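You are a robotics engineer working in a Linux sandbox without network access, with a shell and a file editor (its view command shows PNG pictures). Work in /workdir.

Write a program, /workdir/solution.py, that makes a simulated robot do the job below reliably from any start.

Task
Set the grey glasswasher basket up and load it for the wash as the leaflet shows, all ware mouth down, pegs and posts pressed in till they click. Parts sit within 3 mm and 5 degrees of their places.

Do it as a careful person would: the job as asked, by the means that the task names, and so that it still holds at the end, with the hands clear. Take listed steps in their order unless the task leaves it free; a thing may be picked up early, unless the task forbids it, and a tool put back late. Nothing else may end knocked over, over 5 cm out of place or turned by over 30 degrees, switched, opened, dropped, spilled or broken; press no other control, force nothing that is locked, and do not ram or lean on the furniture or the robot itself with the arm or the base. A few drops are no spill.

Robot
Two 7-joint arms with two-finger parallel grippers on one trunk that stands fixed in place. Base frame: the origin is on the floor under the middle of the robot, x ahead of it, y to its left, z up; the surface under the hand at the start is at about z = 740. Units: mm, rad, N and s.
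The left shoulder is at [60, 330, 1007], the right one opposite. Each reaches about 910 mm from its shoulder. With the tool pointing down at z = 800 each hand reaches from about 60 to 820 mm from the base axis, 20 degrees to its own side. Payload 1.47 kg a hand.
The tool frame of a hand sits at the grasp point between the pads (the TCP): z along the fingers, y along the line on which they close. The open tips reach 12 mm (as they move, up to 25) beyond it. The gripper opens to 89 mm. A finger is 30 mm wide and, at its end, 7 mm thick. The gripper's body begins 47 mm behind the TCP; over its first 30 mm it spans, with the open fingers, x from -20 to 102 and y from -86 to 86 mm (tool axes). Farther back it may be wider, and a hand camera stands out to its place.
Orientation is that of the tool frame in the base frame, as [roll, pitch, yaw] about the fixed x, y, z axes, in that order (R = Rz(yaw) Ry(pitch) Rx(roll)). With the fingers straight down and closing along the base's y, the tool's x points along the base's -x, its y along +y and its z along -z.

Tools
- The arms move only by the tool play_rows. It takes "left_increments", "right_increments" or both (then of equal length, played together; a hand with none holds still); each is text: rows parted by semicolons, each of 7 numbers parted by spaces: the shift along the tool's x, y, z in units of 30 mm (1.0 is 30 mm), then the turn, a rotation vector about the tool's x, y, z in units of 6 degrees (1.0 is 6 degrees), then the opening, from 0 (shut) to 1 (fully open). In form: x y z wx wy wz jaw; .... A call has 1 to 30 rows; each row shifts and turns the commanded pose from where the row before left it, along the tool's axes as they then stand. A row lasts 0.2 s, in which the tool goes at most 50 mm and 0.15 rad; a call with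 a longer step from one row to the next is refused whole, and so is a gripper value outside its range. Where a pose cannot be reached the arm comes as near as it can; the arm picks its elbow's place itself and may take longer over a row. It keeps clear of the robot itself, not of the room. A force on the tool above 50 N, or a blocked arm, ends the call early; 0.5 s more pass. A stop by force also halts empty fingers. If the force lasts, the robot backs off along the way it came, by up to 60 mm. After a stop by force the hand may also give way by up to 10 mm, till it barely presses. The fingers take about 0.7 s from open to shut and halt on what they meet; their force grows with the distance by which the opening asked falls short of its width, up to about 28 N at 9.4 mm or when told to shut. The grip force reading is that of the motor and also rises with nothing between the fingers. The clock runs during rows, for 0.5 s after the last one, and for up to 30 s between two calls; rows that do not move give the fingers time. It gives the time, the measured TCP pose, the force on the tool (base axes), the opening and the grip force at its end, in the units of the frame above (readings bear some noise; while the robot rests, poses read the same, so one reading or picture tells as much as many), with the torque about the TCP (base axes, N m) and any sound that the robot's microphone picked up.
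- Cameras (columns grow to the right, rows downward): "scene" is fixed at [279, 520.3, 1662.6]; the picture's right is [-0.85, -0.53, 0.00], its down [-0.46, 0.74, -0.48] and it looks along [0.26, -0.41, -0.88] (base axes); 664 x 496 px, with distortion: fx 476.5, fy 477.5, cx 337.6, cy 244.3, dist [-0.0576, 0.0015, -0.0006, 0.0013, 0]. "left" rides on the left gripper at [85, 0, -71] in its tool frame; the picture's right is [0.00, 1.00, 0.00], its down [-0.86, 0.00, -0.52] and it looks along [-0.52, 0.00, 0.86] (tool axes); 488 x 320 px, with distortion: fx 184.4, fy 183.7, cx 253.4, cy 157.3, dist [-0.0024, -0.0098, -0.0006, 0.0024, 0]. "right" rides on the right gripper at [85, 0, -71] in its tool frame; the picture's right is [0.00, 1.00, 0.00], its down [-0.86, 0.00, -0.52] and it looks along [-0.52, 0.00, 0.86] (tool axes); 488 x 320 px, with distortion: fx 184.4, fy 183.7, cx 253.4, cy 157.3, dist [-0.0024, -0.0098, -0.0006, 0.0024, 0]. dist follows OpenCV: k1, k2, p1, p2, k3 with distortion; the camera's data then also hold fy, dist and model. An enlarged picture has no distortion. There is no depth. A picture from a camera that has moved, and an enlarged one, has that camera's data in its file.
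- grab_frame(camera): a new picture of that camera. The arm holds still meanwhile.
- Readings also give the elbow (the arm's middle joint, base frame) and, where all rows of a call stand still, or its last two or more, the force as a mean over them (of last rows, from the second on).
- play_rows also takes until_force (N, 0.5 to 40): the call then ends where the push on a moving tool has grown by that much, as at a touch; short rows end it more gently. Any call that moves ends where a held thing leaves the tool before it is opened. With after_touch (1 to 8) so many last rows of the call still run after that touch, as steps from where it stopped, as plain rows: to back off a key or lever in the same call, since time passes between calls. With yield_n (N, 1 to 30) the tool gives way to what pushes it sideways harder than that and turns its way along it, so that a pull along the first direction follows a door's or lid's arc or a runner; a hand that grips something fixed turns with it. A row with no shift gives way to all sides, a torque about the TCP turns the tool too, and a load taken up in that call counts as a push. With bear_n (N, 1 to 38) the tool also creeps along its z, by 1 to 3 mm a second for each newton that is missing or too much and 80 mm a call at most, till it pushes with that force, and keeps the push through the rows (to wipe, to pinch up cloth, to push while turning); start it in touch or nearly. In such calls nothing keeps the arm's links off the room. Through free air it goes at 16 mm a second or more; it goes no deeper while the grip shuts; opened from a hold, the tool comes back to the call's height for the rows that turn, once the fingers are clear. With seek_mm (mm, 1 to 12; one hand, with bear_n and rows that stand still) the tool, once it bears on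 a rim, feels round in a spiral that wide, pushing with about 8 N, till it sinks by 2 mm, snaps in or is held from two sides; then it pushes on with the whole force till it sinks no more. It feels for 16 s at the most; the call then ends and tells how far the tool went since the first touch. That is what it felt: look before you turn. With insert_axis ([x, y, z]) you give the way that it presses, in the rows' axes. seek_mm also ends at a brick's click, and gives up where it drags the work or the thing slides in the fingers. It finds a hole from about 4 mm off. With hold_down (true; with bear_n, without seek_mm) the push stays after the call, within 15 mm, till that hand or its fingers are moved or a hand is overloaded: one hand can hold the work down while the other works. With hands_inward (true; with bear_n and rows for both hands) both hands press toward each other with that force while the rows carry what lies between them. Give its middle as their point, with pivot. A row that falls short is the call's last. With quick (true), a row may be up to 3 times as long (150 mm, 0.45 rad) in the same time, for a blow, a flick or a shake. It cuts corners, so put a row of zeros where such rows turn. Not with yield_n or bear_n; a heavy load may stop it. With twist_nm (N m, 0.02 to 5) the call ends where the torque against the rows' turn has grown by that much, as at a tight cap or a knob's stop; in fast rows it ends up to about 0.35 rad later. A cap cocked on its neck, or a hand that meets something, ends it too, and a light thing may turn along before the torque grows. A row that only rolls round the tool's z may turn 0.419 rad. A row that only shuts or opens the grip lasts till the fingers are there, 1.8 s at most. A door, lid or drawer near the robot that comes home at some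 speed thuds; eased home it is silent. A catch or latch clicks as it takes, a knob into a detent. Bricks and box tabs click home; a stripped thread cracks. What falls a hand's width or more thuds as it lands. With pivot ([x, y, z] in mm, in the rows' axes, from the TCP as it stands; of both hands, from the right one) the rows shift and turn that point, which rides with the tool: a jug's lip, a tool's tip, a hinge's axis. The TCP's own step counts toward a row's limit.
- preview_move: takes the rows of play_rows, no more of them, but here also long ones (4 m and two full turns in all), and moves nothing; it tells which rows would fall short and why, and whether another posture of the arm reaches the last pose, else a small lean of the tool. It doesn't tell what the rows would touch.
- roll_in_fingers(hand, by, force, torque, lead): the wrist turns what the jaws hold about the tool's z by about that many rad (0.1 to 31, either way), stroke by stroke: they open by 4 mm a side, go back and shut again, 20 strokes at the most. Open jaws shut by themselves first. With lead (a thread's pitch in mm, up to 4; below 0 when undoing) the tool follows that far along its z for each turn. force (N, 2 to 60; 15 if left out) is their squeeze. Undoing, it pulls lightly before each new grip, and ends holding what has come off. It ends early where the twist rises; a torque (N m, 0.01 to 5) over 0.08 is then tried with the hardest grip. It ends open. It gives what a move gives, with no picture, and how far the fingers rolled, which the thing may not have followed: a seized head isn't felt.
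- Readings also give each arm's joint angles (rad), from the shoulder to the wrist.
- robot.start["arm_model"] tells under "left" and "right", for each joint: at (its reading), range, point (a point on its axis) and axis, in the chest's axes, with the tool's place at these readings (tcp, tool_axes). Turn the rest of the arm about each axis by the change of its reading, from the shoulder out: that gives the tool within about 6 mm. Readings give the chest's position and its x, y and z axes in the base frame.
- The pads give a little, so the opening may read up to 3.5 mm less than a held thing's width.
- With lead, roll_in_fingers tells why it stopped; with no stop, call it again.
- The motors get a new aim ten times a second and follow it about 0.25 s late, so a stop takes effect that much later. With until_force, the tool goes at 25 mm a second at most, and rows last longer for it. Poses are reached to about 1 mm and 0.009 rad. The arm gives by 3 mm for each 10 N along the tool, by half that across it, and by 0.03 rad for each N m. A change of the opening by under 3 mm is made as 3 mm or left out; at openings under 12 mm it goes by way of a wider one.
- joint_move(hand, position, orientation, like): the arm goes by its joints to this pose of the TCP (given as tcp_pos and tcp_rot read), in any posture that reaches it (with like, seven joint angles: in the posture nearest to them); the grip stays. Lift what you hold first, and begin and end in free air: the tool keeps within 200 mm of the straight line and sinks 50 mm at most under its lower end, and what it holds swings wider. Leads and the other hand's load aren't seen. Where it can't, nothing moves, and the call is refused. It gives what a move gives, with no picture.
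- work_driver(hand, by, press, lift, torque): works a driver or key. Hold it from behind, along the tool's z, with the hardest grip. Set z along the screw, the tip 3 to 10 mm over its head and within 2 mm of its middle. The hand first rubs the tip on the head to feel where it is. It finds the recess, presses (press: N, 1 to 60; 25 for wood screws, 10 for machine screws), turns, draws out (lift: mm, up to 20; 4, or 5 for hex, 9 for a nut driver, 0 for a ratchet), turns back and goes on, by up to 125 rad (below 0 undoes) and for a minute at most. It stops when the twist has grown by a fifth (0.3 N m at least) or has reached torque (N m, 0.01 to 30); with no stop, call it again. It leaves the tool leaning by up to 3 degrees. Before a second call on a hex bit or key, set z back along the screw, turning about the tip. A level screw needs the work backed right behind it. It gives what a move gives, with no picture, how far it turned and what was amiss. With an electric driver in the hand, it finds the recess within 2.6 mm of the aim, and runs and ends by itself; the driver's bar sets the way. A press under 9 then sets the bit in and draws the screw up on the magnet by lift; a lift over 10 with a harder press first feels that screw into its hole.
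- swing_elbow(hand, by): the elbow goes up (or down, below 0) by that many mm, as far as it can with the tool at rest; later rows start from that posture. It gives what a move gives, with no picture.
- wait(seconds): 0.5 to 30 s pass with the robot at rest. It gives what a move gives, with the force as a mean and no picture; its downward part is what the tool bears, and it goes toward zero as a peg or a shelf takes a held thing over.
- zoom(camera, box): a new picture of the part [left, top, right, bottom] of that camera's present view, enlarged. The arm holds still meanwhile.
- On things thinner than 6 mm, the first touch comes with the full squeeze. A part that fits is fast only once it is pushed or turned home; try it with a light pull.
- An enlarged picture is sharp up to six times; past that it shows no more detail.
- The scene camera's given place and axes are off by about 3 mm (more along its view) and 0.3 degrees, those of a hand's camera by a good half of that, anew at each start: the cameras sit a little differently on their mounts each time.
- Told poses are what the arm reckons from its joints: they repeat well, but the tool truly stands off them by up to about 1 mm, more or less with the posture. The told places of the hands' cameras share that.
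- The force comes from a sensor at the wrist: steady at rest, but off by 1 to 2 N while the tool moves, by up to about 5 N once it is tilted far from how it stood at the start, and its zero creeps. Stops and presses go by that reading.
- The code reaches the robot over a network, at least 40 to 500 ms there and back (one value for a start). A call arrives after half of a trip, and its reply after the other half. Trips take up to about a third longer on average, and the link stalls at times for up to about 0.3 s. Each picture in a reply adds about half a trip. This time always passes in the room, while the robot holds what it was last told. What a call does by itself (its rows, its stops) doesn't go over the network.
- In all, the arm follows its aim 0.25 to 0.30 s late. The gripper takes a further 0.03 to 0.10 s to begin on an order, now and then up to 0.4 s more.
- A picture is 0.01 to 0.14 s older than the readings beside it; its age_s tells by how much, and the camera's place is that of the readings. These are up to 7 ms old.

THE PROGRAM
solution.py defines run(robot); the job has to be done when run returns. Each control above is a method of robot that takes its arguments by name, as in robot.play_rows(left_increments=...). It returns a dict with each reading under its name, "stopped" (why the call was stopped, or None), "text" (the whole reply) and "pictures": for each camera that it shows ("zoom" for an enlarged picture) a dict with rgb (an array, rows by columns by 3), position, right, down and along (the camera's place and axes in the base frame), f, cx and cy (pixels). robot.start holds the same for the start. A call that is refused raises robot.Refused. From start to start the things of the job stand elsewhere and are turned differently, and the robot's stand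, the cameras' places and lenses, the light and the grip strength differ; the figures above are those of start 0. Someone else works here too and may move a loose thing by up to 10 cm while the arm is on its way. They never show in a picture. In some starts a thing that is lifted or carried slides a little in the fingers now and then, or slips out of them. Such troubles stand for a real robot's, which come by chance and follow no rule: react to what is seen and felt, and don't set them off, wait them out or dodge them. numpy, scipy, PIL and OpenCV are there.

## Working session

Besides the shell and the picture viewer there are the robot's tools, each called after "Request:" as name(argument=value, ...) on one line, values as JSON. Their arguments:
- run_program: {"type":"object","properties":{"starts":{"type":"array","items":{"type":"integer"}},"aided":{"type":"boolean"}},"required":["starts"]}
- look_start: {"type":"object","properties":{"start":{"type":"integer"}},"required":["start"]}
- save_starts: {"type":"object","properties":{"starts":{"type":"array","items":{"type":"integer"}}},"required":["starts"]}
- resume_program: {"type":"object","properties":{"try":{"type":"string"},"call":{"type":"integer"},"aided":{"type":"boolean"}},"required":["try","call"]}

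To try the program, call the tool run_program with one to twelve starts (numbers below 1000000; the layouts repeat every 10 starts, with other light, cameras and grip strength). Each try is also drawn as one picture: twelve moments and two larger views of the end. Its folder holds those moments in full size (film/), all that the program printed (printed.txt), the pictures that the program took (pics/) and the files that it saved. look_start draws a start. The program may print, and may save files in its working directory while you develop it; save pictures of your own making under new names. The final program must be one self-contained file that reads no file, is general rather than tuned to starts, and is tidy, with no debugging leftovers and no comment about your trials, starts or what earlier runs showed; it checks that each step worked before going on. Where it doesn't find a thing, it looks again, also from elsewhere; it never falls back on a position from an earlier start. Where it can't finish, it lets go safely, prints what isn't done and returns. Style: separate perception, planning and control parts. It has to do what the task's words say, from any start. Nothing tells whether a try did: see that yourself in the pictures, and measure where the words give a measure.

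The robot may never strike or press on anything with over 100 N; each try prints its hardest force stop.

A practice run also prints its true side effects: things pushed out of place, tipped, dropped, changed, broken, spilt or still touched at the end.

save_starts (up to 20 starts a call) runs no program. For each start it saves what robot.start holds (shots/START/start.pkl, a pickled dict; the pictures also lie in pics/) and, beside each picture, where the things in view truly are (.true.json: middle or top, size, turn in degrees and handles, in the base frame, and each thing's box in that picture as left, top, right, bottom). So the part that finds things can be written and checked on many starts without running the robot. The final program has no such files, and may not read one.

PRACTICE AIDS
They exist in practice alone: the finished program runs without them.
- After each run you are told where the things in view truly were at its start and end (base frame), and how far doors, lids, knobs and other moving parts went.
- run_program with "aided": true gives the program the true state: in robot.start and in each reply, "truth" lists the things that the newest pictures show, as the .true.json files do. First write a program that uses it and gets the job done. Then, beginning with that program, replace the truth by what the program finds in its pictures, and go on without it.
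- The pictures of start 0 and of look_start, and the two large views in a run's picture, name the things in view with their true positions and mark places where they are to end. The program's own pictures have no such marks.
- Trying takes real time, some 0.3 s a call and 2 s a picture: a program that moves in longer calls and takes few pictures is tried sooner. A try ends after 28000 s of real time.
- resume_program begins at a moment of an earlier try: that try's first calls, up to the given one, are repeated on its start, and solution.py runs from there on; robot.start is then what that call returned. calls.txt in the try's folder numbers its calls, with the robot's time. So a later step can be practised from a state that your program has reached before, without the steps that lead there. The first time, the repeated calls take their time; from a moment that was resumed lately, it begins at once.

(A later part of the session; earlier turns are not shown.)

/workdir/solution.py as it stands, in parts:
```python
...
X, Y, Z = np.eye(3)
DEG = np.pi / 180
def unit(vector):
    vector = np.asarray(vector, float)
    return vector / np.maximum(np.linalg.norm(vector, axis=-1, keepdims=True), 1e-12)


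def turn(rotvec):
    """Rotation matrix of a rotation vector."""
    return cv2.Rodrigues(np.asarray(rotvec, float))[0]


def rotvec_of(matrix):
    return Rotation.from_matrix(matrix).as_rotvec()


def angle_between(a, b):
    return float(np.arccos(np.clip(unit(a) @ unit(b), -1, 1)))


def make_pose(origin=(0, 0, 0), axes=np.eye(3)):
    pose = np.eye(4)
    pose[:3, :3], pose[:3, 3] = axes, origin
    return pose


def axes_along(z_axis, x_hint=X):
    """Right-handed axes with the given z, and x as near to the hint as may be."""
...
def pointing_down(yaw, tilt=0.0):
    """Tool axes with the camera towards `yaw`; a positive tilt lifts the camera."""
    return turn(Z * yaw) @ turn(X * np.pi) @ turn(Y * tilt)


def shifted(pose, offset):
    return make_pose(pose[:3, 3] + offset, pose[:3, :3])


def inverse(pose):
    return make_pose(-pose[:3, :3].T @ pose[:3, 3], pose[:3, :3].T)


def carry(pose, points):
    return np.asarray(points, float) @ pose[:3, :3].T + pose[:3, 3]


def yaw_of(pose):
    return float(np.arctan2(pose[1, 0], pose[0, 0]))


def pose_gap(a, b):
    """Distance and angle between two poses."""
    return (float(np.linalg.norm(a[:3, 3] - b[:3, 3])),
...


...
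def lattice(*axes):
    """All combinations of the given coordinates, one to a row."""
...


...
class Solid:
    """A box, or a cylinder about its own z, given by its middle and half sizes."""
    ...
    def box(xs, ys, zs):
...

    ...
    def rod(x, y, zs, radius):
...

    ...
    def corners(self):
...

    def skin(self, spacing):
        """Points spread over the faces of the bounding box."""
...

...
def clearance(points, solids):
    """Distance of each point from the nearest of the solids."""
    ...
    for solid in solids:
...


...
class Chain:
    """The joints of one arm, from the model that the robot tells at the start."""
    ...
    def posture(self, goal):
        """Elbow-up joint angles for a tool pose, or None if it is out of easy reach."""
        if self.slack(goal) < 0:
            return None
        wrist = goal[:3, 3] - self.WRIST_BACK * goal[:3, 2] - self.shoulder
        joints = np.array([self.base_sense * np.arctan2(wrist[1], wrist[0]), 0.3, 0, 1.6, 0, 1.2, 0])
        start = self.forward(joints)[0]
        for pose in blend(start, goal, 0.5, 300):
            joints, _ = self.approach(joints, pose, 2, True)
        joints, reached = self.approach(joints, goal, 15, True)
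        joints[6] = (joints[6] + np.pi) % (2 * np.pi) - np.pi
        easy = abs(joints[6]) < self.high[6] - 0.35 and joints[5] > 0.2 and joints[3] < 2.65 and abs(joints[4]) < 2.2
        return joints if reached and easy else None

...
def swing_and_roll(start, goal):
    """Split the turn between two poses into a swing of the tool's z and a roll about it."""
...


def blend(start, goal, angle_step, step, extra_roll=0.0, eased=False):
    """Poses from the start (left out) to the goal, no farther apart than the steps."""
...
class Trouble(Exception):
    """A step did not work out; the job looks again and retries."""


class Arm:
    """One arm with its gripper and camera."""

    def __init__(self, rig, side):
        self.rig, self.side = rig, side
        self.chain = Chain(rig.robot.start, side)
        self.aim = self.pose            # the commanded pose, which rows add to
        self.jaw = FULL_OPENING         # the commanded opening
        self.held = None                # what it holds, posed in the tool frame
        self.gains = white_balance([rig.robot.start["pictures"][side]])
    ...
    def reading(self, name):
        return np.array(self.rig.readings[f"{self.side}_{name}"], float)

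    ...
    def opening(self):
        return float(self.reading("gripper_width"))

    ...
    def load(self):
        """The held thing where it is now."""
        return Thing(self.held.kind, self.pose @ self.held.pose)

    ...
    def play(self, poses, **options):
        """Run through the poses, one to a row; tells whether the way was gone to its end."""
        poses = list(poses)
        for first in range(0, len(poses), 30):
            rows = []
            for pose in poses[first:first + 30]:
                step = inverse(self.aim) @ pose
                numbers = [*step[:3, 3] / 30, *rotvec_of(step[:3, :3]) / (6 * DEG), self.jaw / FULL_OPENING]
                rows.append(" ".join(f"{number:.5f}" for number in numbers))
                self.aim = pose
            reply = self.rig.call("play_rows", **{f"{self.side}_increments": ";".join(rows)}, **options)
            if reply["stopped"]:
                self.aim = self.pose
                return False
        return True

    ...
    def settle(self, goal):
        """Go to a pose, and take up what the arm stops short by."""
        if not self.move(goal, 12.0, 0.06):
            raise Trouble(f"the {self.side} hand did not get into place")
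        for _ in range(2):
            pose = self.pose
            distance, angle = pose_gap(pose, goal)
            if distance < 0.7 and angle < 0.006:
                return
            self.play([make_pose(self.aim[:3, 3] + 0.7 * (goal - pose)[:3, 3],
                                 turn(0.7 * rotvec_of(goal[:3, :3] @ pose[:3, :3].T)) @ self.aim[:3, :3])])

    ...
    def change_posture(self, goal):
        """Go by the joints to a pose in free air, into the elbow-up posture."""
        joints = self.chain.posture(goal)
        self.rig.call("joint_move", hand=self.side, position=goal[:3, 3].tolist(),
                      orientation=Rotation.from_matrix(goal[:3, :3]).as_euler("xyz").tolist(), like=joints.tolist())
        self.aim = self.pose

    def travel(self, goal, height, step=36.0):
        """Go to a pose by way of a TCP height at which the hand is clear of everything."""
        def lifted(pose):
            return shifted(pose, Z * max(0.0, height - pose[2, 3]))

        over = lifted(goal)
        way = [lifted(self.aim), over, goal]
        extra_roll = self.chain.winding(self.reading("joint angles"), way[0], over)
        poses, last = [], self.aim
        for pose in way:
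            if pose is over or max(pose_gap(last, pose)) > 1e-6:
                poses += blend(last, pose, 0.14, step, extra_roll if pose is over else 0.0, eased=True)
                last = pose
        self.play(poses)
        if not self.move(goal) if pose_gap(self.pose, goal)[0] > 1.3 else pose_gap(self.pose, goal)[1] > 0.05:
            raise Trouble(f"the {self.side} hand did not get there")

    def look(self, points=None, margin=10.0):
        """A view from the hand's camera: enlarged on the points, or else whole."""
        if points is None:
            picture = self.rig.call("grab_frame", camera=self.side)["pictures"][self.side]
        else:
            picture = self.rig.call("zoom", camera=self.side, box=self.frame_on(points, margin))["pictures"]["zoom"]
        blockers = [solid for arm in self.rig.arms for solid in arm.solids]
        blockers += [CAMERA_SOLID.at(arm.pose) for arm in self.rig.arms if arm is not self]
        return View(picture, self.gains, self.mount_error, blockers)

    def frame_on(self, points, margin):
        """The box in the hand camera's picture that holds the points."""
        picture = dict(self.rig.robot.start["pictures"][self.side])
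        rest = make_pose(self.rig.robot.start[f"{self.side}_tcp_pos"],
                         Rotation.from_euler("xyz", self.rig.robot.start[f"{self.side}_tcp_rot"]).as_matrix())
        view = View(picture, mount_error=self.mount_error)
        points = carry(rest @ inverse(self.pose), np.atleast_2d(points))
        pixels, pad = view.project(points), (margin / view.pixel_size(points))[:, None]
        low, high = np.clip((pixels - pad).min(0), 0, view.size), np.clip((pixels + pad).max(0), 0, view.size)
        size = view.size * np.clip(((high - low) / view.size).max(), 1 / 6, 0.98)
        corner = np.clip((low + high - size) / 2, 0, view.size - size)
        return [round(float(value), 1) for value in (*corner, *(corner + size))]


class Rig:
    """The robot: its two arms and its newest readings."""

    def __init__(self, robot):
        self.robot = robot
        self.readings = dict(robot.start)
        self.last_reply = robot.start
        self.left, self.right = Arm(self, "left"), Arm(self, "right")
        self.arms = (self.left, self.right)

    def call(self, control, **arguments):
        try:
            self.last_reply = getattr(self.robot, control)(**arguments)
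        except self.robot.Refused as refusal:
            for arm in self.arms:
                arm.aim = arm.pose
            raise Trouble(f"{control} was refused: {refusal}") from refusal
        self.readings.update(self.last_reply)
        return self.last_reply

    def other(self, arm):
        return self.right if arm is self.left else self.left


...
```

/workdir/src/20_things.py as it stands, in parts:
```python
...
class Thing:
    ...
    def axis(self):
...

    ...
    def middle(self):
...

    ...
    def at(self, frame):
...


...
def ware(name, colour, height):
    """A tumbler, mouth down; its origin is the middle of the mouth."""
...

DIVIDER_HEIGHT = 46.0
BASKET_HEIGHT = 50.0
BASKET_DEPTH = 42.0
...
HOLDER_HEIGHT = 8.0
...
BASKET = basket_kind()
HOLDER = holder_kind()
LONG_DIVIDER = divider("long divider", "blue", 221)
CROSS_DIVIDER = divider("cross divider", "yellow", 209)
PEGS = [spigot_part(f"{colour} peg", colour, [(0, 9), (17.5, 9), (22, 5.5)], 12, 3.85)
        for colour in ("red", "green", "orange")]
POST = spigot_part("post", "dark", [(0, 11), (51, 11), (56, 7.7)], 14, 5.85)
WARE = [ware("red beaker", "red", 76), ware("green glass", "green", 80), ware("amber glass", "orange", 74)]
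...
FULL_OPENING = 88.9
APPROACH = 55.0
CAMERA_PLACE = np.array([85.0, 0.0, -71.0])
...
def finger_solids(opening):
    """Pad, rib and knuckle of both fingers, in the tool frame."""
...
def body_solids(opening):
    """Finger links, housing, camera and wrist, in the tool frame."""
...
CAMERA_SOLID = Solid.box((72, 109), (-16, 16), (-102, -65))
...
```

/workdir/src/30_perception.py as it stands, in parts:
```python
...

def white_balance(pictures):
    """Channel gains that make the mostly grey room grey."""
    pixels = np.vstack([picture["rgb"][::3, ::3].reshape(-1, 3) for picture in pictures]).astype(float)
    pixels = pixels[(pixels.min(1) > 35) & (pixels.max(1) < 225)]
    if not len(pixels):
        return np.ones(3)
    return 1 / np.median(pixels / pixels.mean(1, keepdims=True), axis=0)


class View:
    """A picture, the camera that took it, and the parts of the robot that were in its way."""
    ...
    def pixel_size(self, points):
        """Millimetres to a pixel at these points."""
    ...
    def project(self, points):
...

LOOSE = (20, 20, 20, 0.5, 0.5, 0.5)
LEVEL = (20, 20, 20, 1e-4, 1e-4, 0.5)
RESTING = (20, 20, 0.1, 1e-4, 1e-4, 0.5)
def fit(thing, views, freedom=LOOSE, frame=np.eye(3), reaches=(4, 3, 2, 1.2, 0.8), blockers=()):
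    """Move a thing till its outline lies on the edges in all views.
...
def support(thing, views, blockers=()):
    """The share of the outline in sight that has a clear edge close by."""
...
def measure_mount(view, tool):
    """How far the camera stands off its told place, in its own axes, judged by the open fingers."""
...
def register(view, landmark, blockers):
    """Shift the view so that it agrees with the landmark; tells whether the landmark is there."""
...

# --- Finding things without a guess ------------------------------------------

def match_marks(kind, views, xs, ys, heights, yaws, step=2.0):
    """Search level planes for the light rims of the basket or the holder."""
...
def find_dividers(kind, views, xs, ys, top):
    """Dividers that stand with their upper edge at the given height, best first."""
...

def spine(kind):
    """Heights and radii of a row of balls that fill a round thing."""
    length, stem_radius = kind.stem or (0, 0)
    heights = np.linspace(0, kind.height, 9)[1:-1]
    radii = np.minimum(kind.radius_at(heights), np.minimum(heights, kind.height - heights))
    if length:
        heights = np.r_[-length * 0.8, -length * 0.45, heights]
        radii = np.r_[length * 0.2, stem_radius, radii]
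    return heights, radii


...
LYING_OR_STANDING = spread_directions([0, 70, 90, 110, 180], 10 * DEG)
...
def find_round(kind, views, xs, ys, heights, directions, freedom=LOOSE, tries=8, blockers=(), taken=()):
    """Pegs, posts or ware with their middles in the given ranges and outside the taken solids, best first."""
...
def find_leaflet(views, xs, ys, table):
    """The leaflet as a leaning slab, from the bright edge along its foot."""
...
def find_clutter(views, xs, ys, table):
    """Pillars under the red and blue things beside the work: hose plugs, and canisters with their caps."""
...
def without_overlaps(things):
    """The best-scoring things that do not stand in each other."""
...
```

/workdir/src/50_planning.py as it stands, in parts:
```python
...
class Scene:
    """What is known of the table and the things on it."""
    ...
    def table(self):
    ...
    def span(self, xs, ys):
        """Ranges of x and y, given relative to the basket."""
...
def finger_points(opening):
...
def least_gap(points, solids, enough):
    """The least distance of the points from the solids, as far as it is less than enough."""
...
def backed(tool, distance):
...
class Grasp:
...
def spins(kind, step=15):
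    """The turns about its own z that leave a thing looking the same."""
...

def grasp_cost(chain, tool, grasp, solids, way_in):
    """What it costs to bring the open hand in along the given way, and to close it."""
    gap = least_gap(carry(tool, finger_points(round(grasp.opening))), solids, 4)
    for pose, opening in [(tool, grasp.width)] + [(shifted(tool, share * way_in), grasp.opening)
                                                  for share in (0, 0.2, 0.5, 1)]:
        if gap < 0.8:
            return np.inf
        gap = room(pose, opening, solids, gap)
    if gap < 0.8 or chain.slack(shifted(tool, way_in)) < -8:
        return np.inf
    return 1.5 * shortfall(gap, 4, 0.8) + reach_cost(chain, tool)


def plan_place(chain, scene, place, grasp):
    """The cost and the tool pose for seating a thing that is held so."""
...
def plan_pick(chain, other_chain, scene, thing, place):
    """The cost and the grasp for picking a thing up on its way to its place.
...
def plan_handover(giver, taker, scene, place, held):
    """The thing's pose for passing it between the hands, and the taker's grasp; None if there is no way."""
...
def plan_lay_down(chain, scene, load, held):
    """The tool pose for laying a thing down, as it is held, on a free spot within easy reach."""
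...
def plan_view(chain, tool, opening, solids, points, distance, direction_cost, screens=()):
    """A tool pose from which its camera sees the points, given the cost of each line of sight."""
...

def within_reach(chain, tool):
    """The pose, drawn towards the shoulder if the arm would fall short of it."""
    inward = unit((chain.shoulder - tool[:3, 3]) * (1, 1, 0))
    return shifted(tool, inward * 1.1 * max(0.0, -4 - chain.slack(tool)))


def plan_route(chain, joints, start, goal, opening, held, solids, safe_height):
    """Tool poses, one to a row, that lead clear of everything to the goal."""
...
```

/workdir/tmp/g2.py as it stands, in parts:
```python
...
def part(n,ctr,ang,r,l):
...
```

```bash
cd /workdir && cat > src/60_control.py <<'E'
# =============================================================================
# Control: the arms
# =============================================================================

class Trouble(Exception):
    """A step did not work out; the job looks again and retries."""


def told_pose(readings, side):
    return make_pose(readings[f"{side}_tcp_pos"], Rotation.from_euler("xyz", readings[f"{side}_tcp_rot"]).as_matrix())


class Arm:
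    """One arm with its gripper and camera."""

    def __init__(self, rig, side):
        self.rig, self.side = rig, side
        self.chain = Chain(rig.robot.start, side)
        self.rest = make_pose((520, np.sign(self.chain.shoulder[1]) * 470, 980), pointing_down(0))
        self.aim = self.pose            # the commanded pose, which rows add to
        self.jaw = FULL_OPENING         # the commanded opening
        self.held = None                # what it holds, posed in the tool frame
        self.gains = white_balance([rig.robot.start["pictures"][side]])
        self.mount_errors = []

    def reading(self, name):
        return np.array(self.rig.readings[f"{self.side}_{name}"], float)

    @property
    def pose(self):
        return told_pose(self.rig.readings, self.side)

    @property
    def opening(self):
        return float(self.reading("gripper_width"))

    @property
    def mount_error(self):
        return np.median(self.mount_errors, 0) if self.mount_errors else np.zeros(3)

    @property
    def load(self):
        """The held thing where it is now."""
        return self.held.at(self.pose)

    @property
    def grasp(self):
        return Grasp(inverse(self.held.pose), self.opening + 1.5, 0.0)

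    @property
    def hand_solids(self):
        return [solid.at(self.pose) for solid in finger_solids(self.opening) + body_solids(self.opening)]

    @property
    def solids(self):
        """Hand, camera and forearm, as the other arm meets them."""
        wrist, elbow = backed(self.pose, Chain.WRIST_BACK + 20)[:3, 3], self.reading("elbow")
        forearm = Solid.rod(0, 0, (0, np.linalg.norm(elbow - wrist)), 65).at(make_pose(wrist, axes_along(elbow - wrist)))
        return self.hand_solids + [CAMERA_SOLID.at(self.pose), forearm]

    def play(self, poses, **options):
        """Run through the poses, one to a row; tells whether the way was gone to its end."""
        for first in range(0, len(poses), 30):
            rows = []
            for pose in poses[first:first + 30]:
                step = inverse(self.aim) @ pose
                numbers = [*step[:3, 3] / 30, *rotvec_of(step[:3, :3]) / (6 * DEG), self.jaw / FULL_OPENING]
                rows.append(" ".join(f"{number:.5f}" for number in numbers))
                self.aim = pose
            if self.rig.call("play_rows", **{f"{self.side}_increments": ";".join(rows)}, **options)["stopped"]:
                self.aim = self.pose
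                return False
        return True

    def follow(self, poses):
        """Go through poses in free air."""
        finished = self.play(poses)
        distance, angle = pose_gap(self.pose, poses[-1])
        if distance > 2 or angle > 0.02:
            self.aim = self.pose
        if not finished or distance > 8 or angle > 0.06:
            raise Trouble(f"the {self.side} hand did not get there")

    def move(self, goal, step=15.0):
        self.follow(blend(self.aim, goal, 0.08, step, eased=True))

    def settle(self, goal):
        """Go to a pose, and take up what the arm stops short by."""
        self.move(goal)
        for _ in range(2):
            pose = self.pose
            distance, angle = pose_gap(pose, goal)
            if distance < 0.6 and angle < 0.006:
                return
            self.play([make_pose(self.aim[:3, 3] + 0.7 * (goal - pose)[:3, 3],
                                 turn(0.7 * rotvec_of(goal[:3, :3] @ pose[:3, :3].T)) @ self.aim[:3, :3])])

    def feel(self, way, force, step=2.0):
        """Creep along a way till the push has grown by so much; tells how far the tool got."""
        start, origin = self.aim, self.pose[:3, 3]
        finished = self.play(blend(start, shifted(start, way), 1, step), until_force=force)
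        gone = float((self.pose[:3, 3] - origin) @ unit(way))
        if not finished:
            self.aim = shifted(start, (self.pose - start)[:3, 3] @ unit(way) * unit(way))
        return gone

    def set_jaw(self, opening):
        opening = float(np.clip(opening, 0, FULL_OPENING))
        if abs(opening - self.jaw) > 0.5:
            self.jaw = opening
            self.play([self.aim])

    def change_posture(self, goal):
        """Go by the joints to a pose in free air, into the elbow-up posture."""
        self.rig.call("joint_move", hand=self.side, position=goal[:3, 3].tolist(), like=self.chain.posture(goal).tolist(),
                      orientation=Rotation.from_matrix(goal[:3, :3]).as_euler("xyz").tolist())
        self.aim = self.pose

    def look(self, points=None, margin=10.0):
        """A view from the hand's camera: enlarged on the points, or else whole."""
        if points is None:
            picture = self.rig.call("grab_frame", camera=self.side)["pictures"][self.side]
        else:
            picture = self.rig.call("zoom", camera=self.side, box=self.frame_on(points, margin))["pictures"]["zoom"]
        return View(picture, self.gains, self.mount_error, self.hand_solids + self.rig.other(self).solids)

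    def frame_on(self, points, margin):
        """The box in the hand camera's picture that holds the points."""
        start = self.rig.robot.start
        view = View(start["pictures"][self.side], mount_error=self.mount_error)
        points = carry(told_pose(start, self.side) @ inverse(self.pose), np.atleast_2d(points))
        pixels, pad = view.project(points), (margin / view.pixel_size(points))[:, None]
        low, high = np.clip((pixels - pad).min(0), 0, view.size), np.clip((pixels + pad).max(0), 0, view.size)
        size = view.size * np.clip(((high - low) / view.size).max(), 1 / 6, 0.98)
        corner = np.clip((low + high - size) / 2, 0, view.size - size)
        return [round(float(value), 1) for value in (*corner, *(corner + size))]

    def calibrate(self):
        """Measure the camera's place once more against the open fingers."""
        if len(self.mount_errors) < 5 and self.opening > FULL_OPENING - 0.5:
            error = measure_mount(self.look(carry(self.pose, lattice((-16, 16), (-55, 55), (-10, 12))), 4), self.pose)
            if error is not None:
                self.mount_errors.append(self.mount_error + error)


class Rig:
    """The robot: its two arms and its newest readings."""

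    def __init__(self, robot):
        self.robot = robot
        self.readings = dict(robot.start)
        self.clicks = 0
        self.left, self.right = Arm(self, "left"), Arm(self, "right")
        self.arms = (self.right, self.left)

    def call(self, control, **arguments):
        try:
            reply = getattr(self.robot, control)(**arguments)
        except self.robot.Refused as refusal:
            for arm in self.arms:
                arm.aim = arm.pose
            raise Trouble(f"{control} was refused: {refusal}") from refusal
        self.readings.update(reply)
        self.clicks += "click" in reply["text"]
        return reply

    def other(self, arm):
        return self.right if arm is self.left else self.left


E
cat > src/65_skills.py <<'E'
# =============================================================================
# Control: looking and moving about the table
# =============================================================================

def from_direction(wanted, weight=2.0):
    """The cost of a line of sight that should be this one."""
    return lambda direction: weight * angle_between(direction, wanted) ** 2


def across(view, target, angle=45 * DEG):
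    """The cost of a line of sight that should cross the given view's, and come from above."""
    return lambda direction: (4 * (angle_between(direction, target - view.eye) - angle) ** 2
                              + 0.7 * angle_between(direction, -Z) ** 2)


class Scout:
    """Moves the arms about the table and keeps the scene up to date."""

    def __init__(self, rig, scene):
        self.rig, self.scene = rig, scene

    def travel(self, arm, goal):
        other = self.rig.other(arm)
        solids = self.scene.solids() + other.solids + (other.load.solids if other.held else [])
        floor = self.scene.table if self.scene.basket else TABLE_GUESS
        arm.follow(plan_route(arm.chain, arm.reading("joint angles"), arm.aim, goal, arm.opening, arm.held,
                              solids, floor + SAFE_HEIGHT))

    def park(self, arm):
        if pose_gap(arm.pose, arm.rest)[0] > 5:
            self.travel(arm, arm.rest)
        if np.abs(arm.reading("joint angles")[[0, 2, 4]]).max() > 1.0 and not arm.held:
            arm.change_posture(arm.rest)

    def go_to_view(self, arm, points, distance, direction_cost, without=None):
        other = self.rig.other(arm)
        screens = [solid for solid in self.scene.solids(without)[1:] + other.solids
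                   if solid.distance(points).min() < distance]
        pose = plan_view(arm.chain, arm.pose, arm.opening, self.scene.solids() + other.solids, points, distance,
                         direction_cost, screens)
        if pose is not None:
            self.travel(arm, pose)
        return pose is not None

    def nearer_arm(self, point):
        return min(self.rig.arms, key=lambda arm: np.linalg.norm(arm.chain.shoulder - point))

    def close_views(self, arm, points, margin, distance=210.0, without=None):
        """Two enlarged views of the points, from different sides."""
        self.park(self.rig.other(arm))
        views = []
        for _ in range(2):
            cost = across(views[0], points.mean(0)) if views else from_direction((0.3, 0, -1))
            if self.go_to_view(arm, points, distance, cost, without):
                views.append(arm.look(points, margin))
        if not views:
            raise Trouble("no view could be had")
        return views

    def sweep(self, spots, arm=None, slant=(0, 0, -1)):
        """Whole pictures from high over the given spots of the table."""
        views = []
        for spot in spots:
            user = arm or self.nearer_arm(spot)
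            self.park(self.rig.other(user))
            user.set_jaw(FULL_OPENING)
            if self.go_to_view(user, spot[None], 340, from_direction(slant, 4)):
                user.calibrate()
                views.append(user.look())
        return views

    def spots(self, *offsets):
        return [self.scene.basket.pose[:3, 3] + (x, y, -BASKET_HEIGHT) for x, y in offsets]

    def find_basket(self):
        """Find the basket with no guess but the table's height."""
        self.scene.basket = None
        for spot in ((580, 50), (560, 250), (560, -150), (700, 50)):
            views = self.sweep([np.array([*spot, TABLE_GUESS])], self.rig.left)
            if not views:
                continue
            basket = match_marks(BASKET, views, np.add(spot[0], (-170, 170)), np.add(spot[1], (-250, 250)),
                                 TABLE_GUESS + BASKET_HEIGHT + np.arange(-24, 25, 8), np.arange(-30, 31, 2) * DEG)
            self.scene.basket = fit(basket, views, LEVEL, reaches=(5, 4, 3, 2, 1.5))
            if self.scene.basket.score > 0.5 and self.measure_basket():
                return
        raise Trouble("the basket is not to be seen")

    def measure_basket(self):
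        scene = self.scene
        views = self.close_views(self.rig.left, carry(scene.basket.pose, BASKET.marks[0][::20]), 15, 290)
        basket = fit(scene.basket, views, LEVEL, reaches=(5, 4, 3, 2, 1.2, 0.8),
                     blockers=[solid for thing in scene.placed + scene.loose for solid in thing.solids])
        if basket.score > 0.6:
            scene.basket = basket
        return basket.score > 0.6

    def survey(self, kind, attempt):
        """Look over the table for the loose things of this sort; each attempt looks from elsewhere."""
        scene = self.scene
        shift = np.array([(0, 0), (-45, 60), (45, -60)][attempt % 3])
        if kind in WARE:
            views = self.sweep(self.spots(*np.add([(-110, 200), (-110, 360), (60, 360), (60, 200)], shift)))
            scene.loose = [thing for thing in scene.loose if thing.kind not in WARE]
            scene.loose += without_overlaps([
                thing for ware in WARE
                for thing in find_round(ware, views, *scene.span((-240, 220), (130, 520)),
                                        [scene.table + TRAY_HEIGHT + ware.height / 2], Z[None], RESTING, 7)])
            return
        offsets = [(-130, 40), (-130, -180), (-130, -400), (130, -400), (170, -180), (170, 40)]
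        views = self.sweep(self.spots(*np.add(offsets, shift)))
        if kind.profile is None:
            self.note_dividers(views)
        else:
            self.note_small_parts(views)

    def note_dividers(self, views):
        scene = self.scene
        found = [thing for kind in (LONG_DIVIDER, CROSS_DIVIDER)
                 for thing in find_dividers(kind, views, *scene.span((-200, 320), (-560, -125)),
                                            scene.table + HOLDER_HEIGHT + DIVIDER_HEIGHT)]
        scene.loose = [thing for thing in scene.loose if thing.kind.profile is not None] + found
        if not scene.fixtures:
            scene.fixtures = find_leaflet(views, *scene.span((130, 400), (-450, 350)), scene.table)
            scene.fixtures += find_clutter(views, *scene.span((-240, 300), (-680, -460)), scene.table)
        if scene.holder is None and found:
            scene.holder = holder_under(found, views)

    def note_small_parts(self, views):
        scene = self.scene
        scene.loose = [thing for thing in scene.loose if not thing.kind.stem]
        if scene.holder:
            scene.holder = fit(scene.holder, views, RESTING, reaches=(3, 2, 1.5))
        for kind in PEGS + [POST]:
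            missing = sum(place.kind is kind and not place.thing for place in scene.places)
            if missing:
                scene.loose += self.small_parts(kind, views, *scene.span((-250, 340), (-560, 220)), 3 + 3 * missing)

    def small_parts(self, kind, views, xs, ys, tries):
        scene = self.scene
        heights = scene.table + np.r_[kind.radius + np.array([0, 7, 15]), [50] * (kind is POST)]
        inside = Solid.box((-114, 114), (-120, 120), (-BASKET_HEIGHT, 60)).at(scene.basket.pose)
        others = [thing for thing in scene.loose if not thing.kind.stem] + scene.placed + [scene.basket]
        blockers = [solid for thing in others for solid in thing.solids]
        blockers += scene.holder.solids[1:] if scene.holder else []
        return find_round(kind, views, xs, ys, heights, LYING_OR_STANDING, LOOSE, tries, blockers,
                          [inside] + blockers + scene.fixtures[:1])

    def inspect(self, thing):
        """Look closely at a thing; returns it as it is now with the views, or None if it is not there."""
        scene, kind = self.scene, thing.kind
        points = np.vstack([solid.skin(25) for solid in thing.solids])
        views = self.close_views(self.nearer_arm(thing.middle), points, 35 if kind.stem else 15,
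                                 200 if kind.stem else 250, thing)
        scene.loose.remove(thing)
        if kind.stem:
            near = [other for other in scene.loose if other.kind.stem and np.linalg.norm(other.middle - thing.middle) < 45]
            if scene.holder and clearance(thing.middle, scene.holder.solids[1:]) < 45:
                scene.holder = fit(scene.holder, views, (1.5, 1.5, 0.1, 1e-4, 1e-4, 0.005), reaches=(3, 2, 1.2, 0.8),
                                   blockers=[solid for other in near + [thing] for solid in other.solids])
            xs, ys = (np.add(middle, (-55, 55)) for middle in thing.middle[:2])
            found = [part for other in PEGS + [POST] for part in self.small_parts(other, views, xs, ys, 3)
                     if part.score > SURE]
            scene.loose = [other for other in scene.loose if other not in near and not
                           (other.kind.stem and any(np.linalg.norm(other.middle - part.middle) < 15 for part in found))]
        else:
            freedom = RESTING if kind in WARE else (20, 20, 2, 0.03, 0.01, 0.2)
            found = [fit(thing, views, freedom, thing.pose[:3, :3], (7, 5, 3, 2, 1.2, 0.8), scene.solids()[1:])]
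            found = [part for part in found if part.score > SURE]
        scene.loose += found
        return min((part for part in found if part.kind is kind), default=None,
                   key=lambda part: np.linalg.norm(part.middle - thing.middle)), views

    def locate(self, kind):
        """A loose thing of this kind, seen from close by, and the views that show it."""
        for attempt in range(4):
            for _ in range(6):
                hints = [thing for thing in self.scene.loose if thing.kind is kind]
                if not hints:
                    break
                thing, views = self.inspect(max(hints, key=lambda thing: thing.score))
                if thing:
                    return thing, views
            if attempt < 3:
                self.survey(kind, attempt)
        raise Trouble(f"no {kind.name} is to be found")


# =============================================================================
# Control: handling things
# =============================================================================

class Handler:
    """Picks things up, passes them between the hands and seats them."""

    def __init__(self, rig, scene, scout):
        self.rig, self.scene, self.scout = rig, scene, scout

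    def grip(self, arm, thing, grasp):
        arm.set_jaw(0)
        if not grasp.width - 5 < arm.opening < grasp.width + 2.5 or arm.opening < 0.4:
            arm.set_jaw(grasp.opening)
            raise Trouble(f"the {thing.kind.name} is not between the fingers")
        held = thing.at(inverse(arm.pose))
        arm.held = Thing(thing.kind, held.pose)

    def reach_in(self, arm, tool):
        """Bring the open hand to a grasp, feeling its way over the last stretch."""
        arm.settle(backed(tool, 30))
        if arm.feel(30 * tool[:3, 2], 4) < 27:
            arm.move(backed(tool, APPROACH))
            raise Trouble("the fingers met something on their way in")

    def pick(self, place):
        thing, views = self.scout.locate(place.kind)
        plans = [(*plan_pick(arm.chain, self.rig.other(arm).chain, self.scene, thing, place), arm)
                 for arm in self.rig.arms]
        _, grasp, arm = min(plans, key=lambda plan: plan[0])
        if grasp is None:
            thing.score /= 2
            raise Trouble(f"the {thing.kind.name} lies where it can't be taken")
        self.scout.park(self.rig.other(arm))
        arm.set_jaw(grasp.opening)
        self.scout.travel(arm, backed(thing.pose @ grasp.tool, APPROACH))
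        view = arm.look(np.vstack([solid.corners() for solid in thing.solids]), 8)
        blockers = self.scene.solids(thing)[1:]
        seen = fit(thing, views + [view], (2, 2, 2, 0.03, 0.03, 0.03), reaches=(2.5, 1.5, 1), blockers=blockers)
        if support(seen, [view], blockers) < 0.45:
            raise Trouble(f"the {thing.kind.name} is no longer where it was")
        self.reach_in(arm, seen.pose @ grasp.tool)
        self.grip(arm, seen, grasp)
        self.scene.loose.remove(thing)
        arm.feel(Z * 24, 20, 4)

    def check_load(self, arm, views):
        """Measure how the thing sits in the fingers."""
        load = find_in_hand(arm.load, arm.pose, views, self.scene.solids()[1:])
        if load is None:
            raise Trouble(f"the {arm.held.kind.name} can't be made out in the hand")
        arm.held = load.at(inverse(arm.pose))

    def hand_over(self, giver, place, pose, grasp):
        taker = self.rig.other(giver)
        self.scout.park(taker)
        self.scout.travel(giver, pose @ giver.grasp.tool)
        taker.set_jaw(grasp.opening)
        self.scout.travel(taker, backed(pose @ grasp.tool, APPROACH))
        points = np.vstack([solid.corners() for solid in giver.load.solids])
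        self.check_load(giver, [arm.look(points, 12) for arm in (giver, taker)])
        load = giver.load
        tool = nearest_twin(load, pose) @ grasp.tool
        if least_gap(carry(tool, finger_points(round(grasp.width))), giver.hand_solids, 3) < 0:
            taker.move(backed(taker.aim, 30))
            raise Trouble(f"the {place.kind.name} has shifted in the fingers")
        self.reach_in(taker, tool)
        self.grip(taker, load, grasp)
        giver.set_jaw(max(giver.opening, 2 * place.kind.radius) + 12)
        giver.held = None
        giver.move(backed(giver.aim, APPROACH))
        points = np.vstack([solid.corners() for solid in taker.load.solids])
        self.check_load(taker, [arm.look(points, 12) for arm in (giver, taker)])
        self.scout.park(giver)

    def lay_down(self, arm):
        """Put the held thing on a free spot."""
        tool = plan_lay_down(arm.chain, self.scene, arm.load, arm.grasp)
        if tool is None:
            raise Trouble("there is no free spot")
        self.scout.park(self.rig.other(arm))
        self.scout.travel(arm, shifted(tool, Z * 25))
        arm.feel(-Z * 32, 3)
        self.scene.loose.append(Thing(arm.held.kind, arm.load.pose, 1.0))
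        self.let_go(arm)

    def let_go(self, arm):
        arm.set_jaw(arm.opening + 10)
        arm.held = None
        arm.move(within_reach(arm.chain, shifted(arm.aim, Z * APPROACH)))

    def line_up(self, arm, place, watcher):
        """Measure the held thing against the basket, and bring it over its seat; returns the height left."""
        scene, height = self.scene, place.entry + 8
        for _ in range(4):
            seat = scene.seat(place)
            points = np.vstack([solid.corners() for solid in arm.load.solids] + [seat[:3, 3] + Z * place.entry / 2])
            views = [looker.look(points, 22) for looker in (arm, watcher) if looker]
            blockers = [solid for thing in scene.placed + [arm.load] for solid in thing.solids]
            if not [view for view in views if register(view, scene.basket, blockers)]:
                raise Trouble("the basket is not where it was")
            self.check_load(arm, views)
            goal = shifted(nearest_twin(Thing(place.kind, seat), arm.load.pose), Z * height)
            error = np.abs(carry(goal @ inverse(arm.load.pose), points) - points)[:-1, :2].max()
            if error < 0.8:
                break
            arm.settle(goal @ arm.grasp.tool)
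        return arm.load.pose[2, 3] - scene.seat(place)[2, 3]

    def seat(self, arm, place, tool):
        scene, watcher = self.scene, self.rig.other(arm)
        self.scout.park(watcher)
        self.scout.travel(arm, shifted(tool, Z * (place.entry + 20)))
        points = np.vstack([solid.skin(25) for solid in arm.load.solids])
        if not self.scout.go_to_view(watcher, points, 200 if place.kind.stem else 280, side_view(arm.load, arm.pose)):
            watcher = None
        height = self.line_up(arm, place, watcher)
        left = height - arm.feel(-Z * (height + 3), 5)
        if left > place.entry - 4:
            arm.move(shifted(arm.aim, Z * 12))
            raise Trouble(f"the {place.name} did not go in")
        if place.kind.stem:
            left -= arm.feel(-Z * (left + 14), 36, 1)
        elif left > 1:
            left -= arm.feel(-Z * (left + 6), 15, 1)
        place.thing = arm.load.at(inverse(scene.basket.pose))
        self.let_go(arm)
        points = np.vstack([solid.corners() for solid in place.thing.at(scene.basket.pose).solids])
        views = [looker.look(points, 22) for looker in (arm, watcher) if looker]
        self.judge(place, views)

    def judge(self, place, views):
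        scene = self.scene
        thing = place.thing.at(scene.basket.pose)
        for view in views:
            register(view, scene.basket, [solid for other in scene.placed for solid in other.solids])
        seen = fit(thing, views, (5, 5, 5, 0.1, 0.1, 0.1), blockers=scene.solids(place)[1:])
        place.thing = seen.at(inverse(scene.basket.pose))


E
cat > src/70_job.py <<'E'
# =============================================================================
# The job
# =============================================================================

class Job:
    def __init__(self, robot):
        self.rig, self.scene = Rig(robot), Scene()
        self.scout = Scout(self.rig, self.scene)
        self.handler = Handler(self.rig, self.scene, self.scout)

    def advance(self, place):
        """Take the next step that brings a thing to this place."""
        arm = next((arm for arm in self.rig.arms if arm.held), None)
        if arm is None:
            return self.handler.pick(place)
        _, tool = plan_place(arm.chain, self.scene, place, arm.grasp)
        if tool is not None:
            return self.handler.seat(arm, place, tool)
        plan = plan_handover(arm.chain, self.rig.other(arm).chain, self.scene, place, arm.grasp)
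        if plan is not None:
            return self.handler.hand_over(arm, place, *plan)
        return self.handler.lay_down(arm)

    def fill(self, place):
        for _ in range(10):
            try:
                self.advance(place)
            except Trouble as trouble:
                print(f"{place.name}: {trouble}")
                self.recover()
            if place.thing:
                return True
        return False

    def recover(self):
        for arm in self.rig.arms:
            if arm.held and arm.opening < 0.4:
                arm.held = None

    def run(self):
        for arm in self.rig.arms:
            arm.change_posture(arm.rest)
        self.scout.find_basket()
        for place in self.scene.places:
            if not self.fill(place):
                break
        for arm in self.rig.arms:
            self.scout.park(arm)


def run(robot):
    Job(robot).run()
E
python - <<'E'
s=open('/workdir/src/30_perception.py').read()
s=s.replace('''# --- Finding things without a guess''','''def find_in_hand(guess, tool, views, blockers):
    """A held thing, which may have slid or swung between the pads; None if it can't be made out."""
    pads = tool @ make_pose(Z * 12)
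    best = Thing(guess.kind, guess.pose, 0.0)
    for swing, aside, along in itertools.product((0, -0.2, 0.2, -0.45, 0.45), (0, -8, 8), (0, 8, -8, 16)):
        start = guess.at(pads @ make_pose((aside, 0, along), turn(Y * swing)) @ inverse(pads))
        seen = fit(start, views, (8, 1.5, 8, 0.05, 0.3, 0.05), tool[:3, :3], (5, 4, 3, 2, 1.2, 0.8), blockers)
        best = max(best, seen, key=lambda thing: thing.score)
        if best.score > SURE:
            return best
    return best if best.score > 0.5 else None


# --- Finding things without a guess''')
s=s.replace('''def spine(kind):''','''def holder_under(dividers, views):
    """The holder, from the dividers that stand in it: the long ones in its first two pairs of clips."""
    guesses = []
    for divider in dividers:
        axes = turn(Z * (yaw_of(divider.pose) % np.pi - np.pi / 2))
        for x in (0, 50) if divider.kind is LONG_DIVIDER else (100, 150):
            guesses.append(make_pose(divider.pose[:3, 3] - Z * DIVIDER_HEIGHT - x * axes[:, 0], axes))
    blockers = [solid for divider in dividers for solid in divider.solids]
    agreed = max(guesses, key=lambda pose: sum(pose_gap(pose, other)[0] < 12 for other in guesses))
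    return fit(Thing(HOLDER, agreed), views, (3, 3, 0.1, 1e-4, 1e-4, 0.01), reaches=(3, 2, 1.5), blockers=blockers)


def spine(kind):''')
s=s.replace('''LOOSE = (20, 20''','''SURE = 0.65         # the share of an outline that has to be found for a thing to count as seen
LOOSE = (20, 20''')
open('/workdir/src/30_perception.py','w').write(s)
s=open('/workdir/src/20_things.py').read()
s=s.replace("DIVIDER_HEIGHT = 46.0\n","TABLE_GUESS = 740.0\nSAFE_HEIGHT = 135.0     # over the table: clear of all that stands on it but the leaflet\nTRAY_HEIGHT = 4.0\nDIVIDER_HEIGHT = 46.0\n")
open('/workdir/src/20_things.py','w').write(s)
s=open('/workdir/src/50_planning.py').read()
s=s.replace('''def grasp_cost(chain''','''def nearest_twin(thing, pose):
    """Of the poses in which the thing looks the same, the one that is turned most like the given pose."""
    twins = [thing.pose @ make_pose(axes=turn(Z * spin)) for spin in spins(thing.kind)]
    twin = max(twins, key=lambda twin: np.trace(twin[:3, :3].T @ pose[:3, :3]))
    return twin if thing.kind.profile is None else twin @ make_pose(axes=turn(Z * swing_and_roll(twin, pose)[1]))


def grasp_cost(chain''')
s=s.replace('''def within_reach(''','''def side_view(load, tool):
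    """The cost of each line of sight for watching a held thing: low, and across that of the hand's own camera."""
    if load.kind.profile is None:
        return lambda direction: 3 * (0.7 - min(abs(direction @ tool[:3, 1]), 0.7)) + 0.5 * (direction[2] + 0.5) ** 2
    own = load.middle - carry(tool, CAMERA_PLACE)
    return lambda direction: 1.5 * (direction @ unit(own)) ** 2 + 3 * (direction[2] + 0.4) ** 2


def within_reach(''')
open('/workdir/src/50_planning.py','w').write(s)
E
cat > dev/dbg.py <<'E'

# ---- debug wrappers (development only) ----
import time as _t, pickle as _pk, os as _os, traceback as _tb
np.set_printoptions(precision=2,suppress=True,linewidth=200)
_S={'t':0,'n':0,'pic':0,'depth':0,'calls':0}
def _log(*a): print('[%5.0f #%d]'%(_S['t'],_S['calls']),' '*_S['depth'],*a,flush=True)
def _d(t):
    if t is None: return 'None'
    if isinstance(t,Thing): return '<%s %s ax%s yaw%.1f s%.2f>'%(t.kind.name,t.pose[:3,3].round(1),t.axis.round(3),np.degrees(yaw_of(t.pose)),t.score)
    if isinstance(t,Grasp): return '<G p%s z%s w%.1f/%.1f c%.2f>'%(t.tool[:3,3].round(1),t.tool[:3,2].round(2),t.width,t.opening,t.cost)
    if isinstance(t,np.ndarray) and t.shape==(4,4): return '<T %s z%s x%s>'%(t[:3,3].round(1),t[:3,2].round(2),t[:3,0].round(2))
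    if isinstance(t,View): return 'v%d'%t.n
    if isinstance(t,(list,tuple)): return '['+' '.join(_d(x) for x in t[:12])+']'
    if isinstance(t,Arm): return t.side
    if isinstance(t,Place): return t.name
    if isinstance(t,Kind): return t.name
    if isinstance(t,(float,np.floating)): return '%.2f'%t
    if isinstance(t,(bool,int,np.bool_)): return str(t)
    if isinstance(t,np.ndarray) and t.size<8: return str(t)
    return '.'
_call=Rig.call
def _c(self,control,**k):
    r=_call(self,control,**k); _S['calls']+=1; _S['t']=self.readings['time']
    odd=[l for l in r['text'].split('\n') if not l.startswith(('left_','right_','time','chest')) and 'joints allow' not in l and l.strip()]
    if odd and control not in('zoom','grab_frame'): _log('  ~',control,' | '.join(odd)[:230])
    return r
Rig.call=_c
_look=Arm.look
def _l(self,*a,**k):
    v=_look(self,*a,**k); _S['pic']+=1; v.n=_S['pic']; _os.makedirs('v',exist_ok=True)
    d=dict(v.__dict__); d['rgb']=np.clip(v.rgb,0,255).astype(np.uint8); d['blockers']=[(s.pose,s.half,s.round) for s in v.blockers]; d['tool']=self.pose; d['opening']=self.opening
    _pk.dump(d,open('v/%d.pkl'%v.n,'wb')); return v
Arm.look=_l
def _plain(x):
    if isinstance(x,Thing): return ('T',x.kind.name,x.pose,x.score)
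    if isinstance(x,View): return ('V',x.n,x.eye)
    if isinstance(x,Solid): return ('S',x.pose,x.half,x.round)
    if isinstance(x,Kind): return ('K',x.name)
    if isinstance(x,Grasp): return ('G',x.tool,x.width,x.cost,x.play)
    if isinstance(x,Chain): return ('C','left' if x.shoulder[1]>0 else 'right')
    if isinstance(x,Place): return ('P',x.name)
    if isinstance(x,Scene): return ('Sc',_plain(x.basket),_plain(x.holder),_plain(x.fixtures),_plain(x.loose),[_plain(p.thing) for p in x.places])
    if isinstance(x,(list,tuple)): return [_plain(y) for y in x]
    if isinstance(x,(np.ndarray,float,int,np.floating,bool,np.bool_)) or x is None: return x
    return None
_REC=[]
def _wrap(owner,name,pre=False,post=True,inner=False,extra=None):
    f=owner[name] if isinstance(owner,dict) else getattr(owner,name)
    def g(*a,**k):
        if inner and _S.get('in'): return f(*a,**k)
        args=a if isinstance(owner,dict) or owner is Arm else a[1:]
        if pre: _log('>',name,*[_d(x) for x in args]); _S['depth']+=1
        t0=_t.time(); pa=_plain(a) if inner else None
        if inner: _S['in']=True
        try: r=f(*a,**k)
        finally:
            if pre: _S['depth']-=1
            if inner: _S['in']=False
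        tag=''
        if inner: _REC.append((name,pa,{q:_plain(w) for q,w in k.items()},_plain(r))); tag='r%d'%(len(_REC)-1)
        if post: _log(name,tag,*([] if pre else [x for x in map(_d,args) if x!='.' and '. .' not in x and not x.startswith('<') and len(x)<40 and not x[1:2].isdigit()]),'->',_d(r),extra(*a) if extra else '','(%.0fs)'%(_t.time()-t0) if _t.time()-t0>1.5 else '')
        return r
    if isinstance(owner,dict): owner[name]=g
    else: setattr(owner,name,g)
for _n in 'fit find_round find_dividers find_in_hand measure_mount register holder_under support plan_pick plan_place plan_handover plan_lay_down'.split(): _wrap(globals(),_n,inner=True)
for _n in 'find_leaflet find_clutter'.split(): _wrap(globals(),_n,inner=True)
for _n in 'survey inspect'.split(): _wrap(Scout,_n,pre=True,post=False)
for _n in 'pick hand_over lay_down seat'.split(): _wrap(Handler,_n,pre=True,post=False)
_wrap(Handler,'grip',extra=lambda s,arm,*a:'w=%.1f F=%s'%(arm.opening,arm.reading('force')))
_wrap(Handler,'judge',extra=lambda s,place,*a:'%s ERR %s'%(_d(place.thing),(place.thing.pose-place.pose)[:3,3]))
_wrap(Arm,'feel',extra=lambda arm,way,force,*a:'of %.1f f%s F=%s q=%s'%(np.linalg.norm(way),force,arm.reading('force'),arm.reading('joint angles')))
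_wrap(Arm,'change_posture')
_run=run
def run(robot):
    t0=_t.time()
    try: _run(robot)
    except Exception: _tb.print_exc(file=__import__('sys').stdout)
    _pk.dump((_REC,{k:v for k,v in robot.start.items() if k!='pictures'}),open('rec.pkl','wb')); print('real %.0f s'%(_t.time()-t0))
E
cat > dev/build.sh <<'E'
#!/bin/bash
cd /workdir; cat src/*.py "$@" > solution.py; python -m pyflakes solution.py 2>/dev/null; python -c "import solution"
E
chmod +x dev/build.sh; cat > dev/lim.py <<'E'
_lp=leaflet_places
def leaflet_places(): return _lp()[:4]
E
dev/build.sh dev/lim.py dev/dbg.py
```

```text
(no output)
```

Request:
run_program(starts=[7])

```text
start 7: the program ran to its end; ended at 7 s after 2 calls; force stops 0; side effects: none; picture: runs/011_start7/film.png
truly, at the start (base frame, mm): 
truly, at the end (base frame, mm): 
[    3 #1]  change_posture  right -> None  (2s)
[    7 #2]  change_posture  left -> None  (2s)
Traceback (most recent call last):
  File "solution.py", line 2029, in run
    try: _run(robot)
         ~~~~^^^^^^^
  File "solution.py", line 1951, in run
    Job(robot).run()
    ~~~~~~~~~~~~~~^^
  File "solution.py", line 1942, in run
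    self.scout.find_basket()
    ~~~~~~~~~~~~~~~~~~~~~~^^
  File "solution.py", line 1650, in find_basket
    views = self.sweep([np.array([*spot, TABLE_GUESS])], self.rig.left)
  File "solution.py", line 1638, in sweep
    if self.go_to_view(user, spot[None], 340, from_direction(slant, 4)):
       ~~~~~~~~~~~~~~~^^^^^^^^^^^^^^^^^^^^^^^^^^^^^^^^^^^^^^^^^^^^^^^^^
  File "solution.py", line 1613, in go_to_view
    self.travel(arm, pose)
    ~~~~~~~~~~~^^^^^^^^^^^
  File "solution.py", line 1597, in travel
    arm.follow(plan_route(arm.chain, arm.reading("joint angles"), arm.aim, goal, arm.opening, arm.held,
               ~~~~~~~~~~^^^^^^^^^^^^^^^^^^^^^^^^^^^^^^^^^^^^^^^^^^^^^^^^^^^^^^^^^^^^^^^^^^^^^^^^^^^^^^
  File "solution.py", line 1384, in plan_route
    heights = [-np.inf] * (distance + 60 * (angle + abs(extra_roll)) < 130) + [safe_height + 35 * k for k in range(5)]
              ~~~~~~~~~~^~~~~~~~~~~~~~~~~~~~~~~~~~~~~~~~~~~~~~~~~~~~~~~~~~~
TypeError: can't multiply sequence by non-int of type 'numpy.bool'
real 5 s
```

```bash
cd /workdir && sed -i 's/heights = \[-np.inf\] \* (distance + 60 \* (angle + abs(extra_roll)) < 130) + \[safe_height + 35 \* k for k in range(5)\]/heights = [-np.inf] if distance + 60 * (angle + abs(extra_roll)) < 130 else []\n    heights += [safe_height + 35 * k for k in range(5)]/' src/50_planning.py && dev/build.sh dev/lim.py dev/dbg.py
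```

```text
(no output)
```

Request:
run_program(starts=[7])

```text
start 7: the program ran to its end; ended at 323 s after 157 calls; force stops 0; side effects: none; picture: runs/012_start7/film.png
truly, at the start (base frame, mm): 
truly, at the end (base frame, mm): 
>  
[  250 #125]   judge  left cross divider [v48 v49] -> None <cross divider [ 0.8 37.5  4.1] ax[0.   0.01 1.  ] yaw-0.1 s0.90> ERR [0.8  0.55 0.14] 
[  250 #125]  > pick right cross divider
[  250 #125]   > inspect <cross divider [ 735.7 -283.4  794.3] ax[ 0. -0.  1.] yaw89.3 s0.50>
[  262 #130]    fit r68 [v50 v51] -> <cross divider [ 735.1 -284.5  794.5] ax[-0.  0.  1.] yaw89.7 s0.94>  
[  262 #130]   plan_pick r69 right cross divider -> [0.20 <G p[0.  0.  4.6] z[ 0. -0. -1.] w3.0/19.0 c0.01>]  (2s)
[  262 #130]   plan_pick r70 right cross divider -> [inf None]  (2s)
[  270 #133]   fit r71 [v50 v51 v52] -> <cross divider [ 735.1 -284.3  794.8] ax[-0.  0.  1.] yaw89.7 s0.94>  
[  270 #133]   support r72 [v52] -> 0.94  
[  278 #137]   feel  right [  0.04  -0.06 -30.  ] 4 -> 29.60 of 30.0 f4 F=[0.7 0.4 0.1] q=[-0.28  1.01  0.61  1.14 -0.56  1.15 -1.24] (3s)
[  280 #138]   grip  right -> None w=2.9 F=[0.4 0.3 0.5] (3s)
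[  282 #139]   feel  right [ 0.  0. 24.] 4 -> 24.10 of 24.0 f20 F=[ 0.2  0.3 -0.2] q=[-0.28  0.98  0.62  1.13 -0.55  1.19 -1.25] (3s)
[  282 #139]  plan_place r73 right cross divider -> [0.01 <T [606.1 -36.4 798.4] z[-0.  0. -1.] x[ 1.    0.01 -0.  ]>]  
[  282 #139]  > seat right right cross divider <T [606.1 -36.4 798.4] z[-0.  0. -1.] x[ 1.    0.01 -0.  ]>
[  291 #143]   register r74 -> True  
[  291 #143]   register r75 -> True  
[  291 #143]   find_in_hand r76 [v53 v54] -> <cross divider [605.7 -35.7 858. ] ax[-0.    0.01  1.  ] yaw0.6 s0.95>  
[  295 #148]   register r77 -> True  
[  295 #148]   register r78 -> True  
[  295 #148]   find_in_hand r79 [v55 v56] -> <cross divider [606.3 -36.7 848.2] ax[-0.  0.  1.] yaw0.1 s0.96>  
[  299 #149]     ~ play_rows stopped in row 10 (right hand): the force on the tool changed by as much as was asked; the commanded pose now lies on the row's line, as far along as the tool got
[  299 #149]   feel  right [ -0.    -0.   -56.98] 5 -> 16.10 of 57.0 f5 F=[ 0.3  0.7 -0.3] q=[ 0.14  0.68  0.45  1.52 -0.31  1.    0.67] (4s)
[  310 #151]   feel  right [ -0.    -0.   -43.88] 1 -> 38.80 of 43.9 f15 F=[-3.3 -3.6  9.4] q=[ 0.16  0.74  0.42  1.54 -0.34  0.93  0.68] (18s)
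[  314 #155]   register r80 -> True  
[  314 #155]   register r81 -> True  
[  314 #155]   fit r82 [v57 v58] -> <cross divider [607.2 -36.  794.6] ax[0.   0.01 1.  ] yaw-0.0 s0.84>  
[  314 #155]   judge  right cross divider [v57 v58] -> None <cross divider [  0.8 -36.2   4.5] ax[0.   0.01 1.  ] yaw-0.1 s0.84> ERR [0.82 0.78 0.46] 
real 434 s
```

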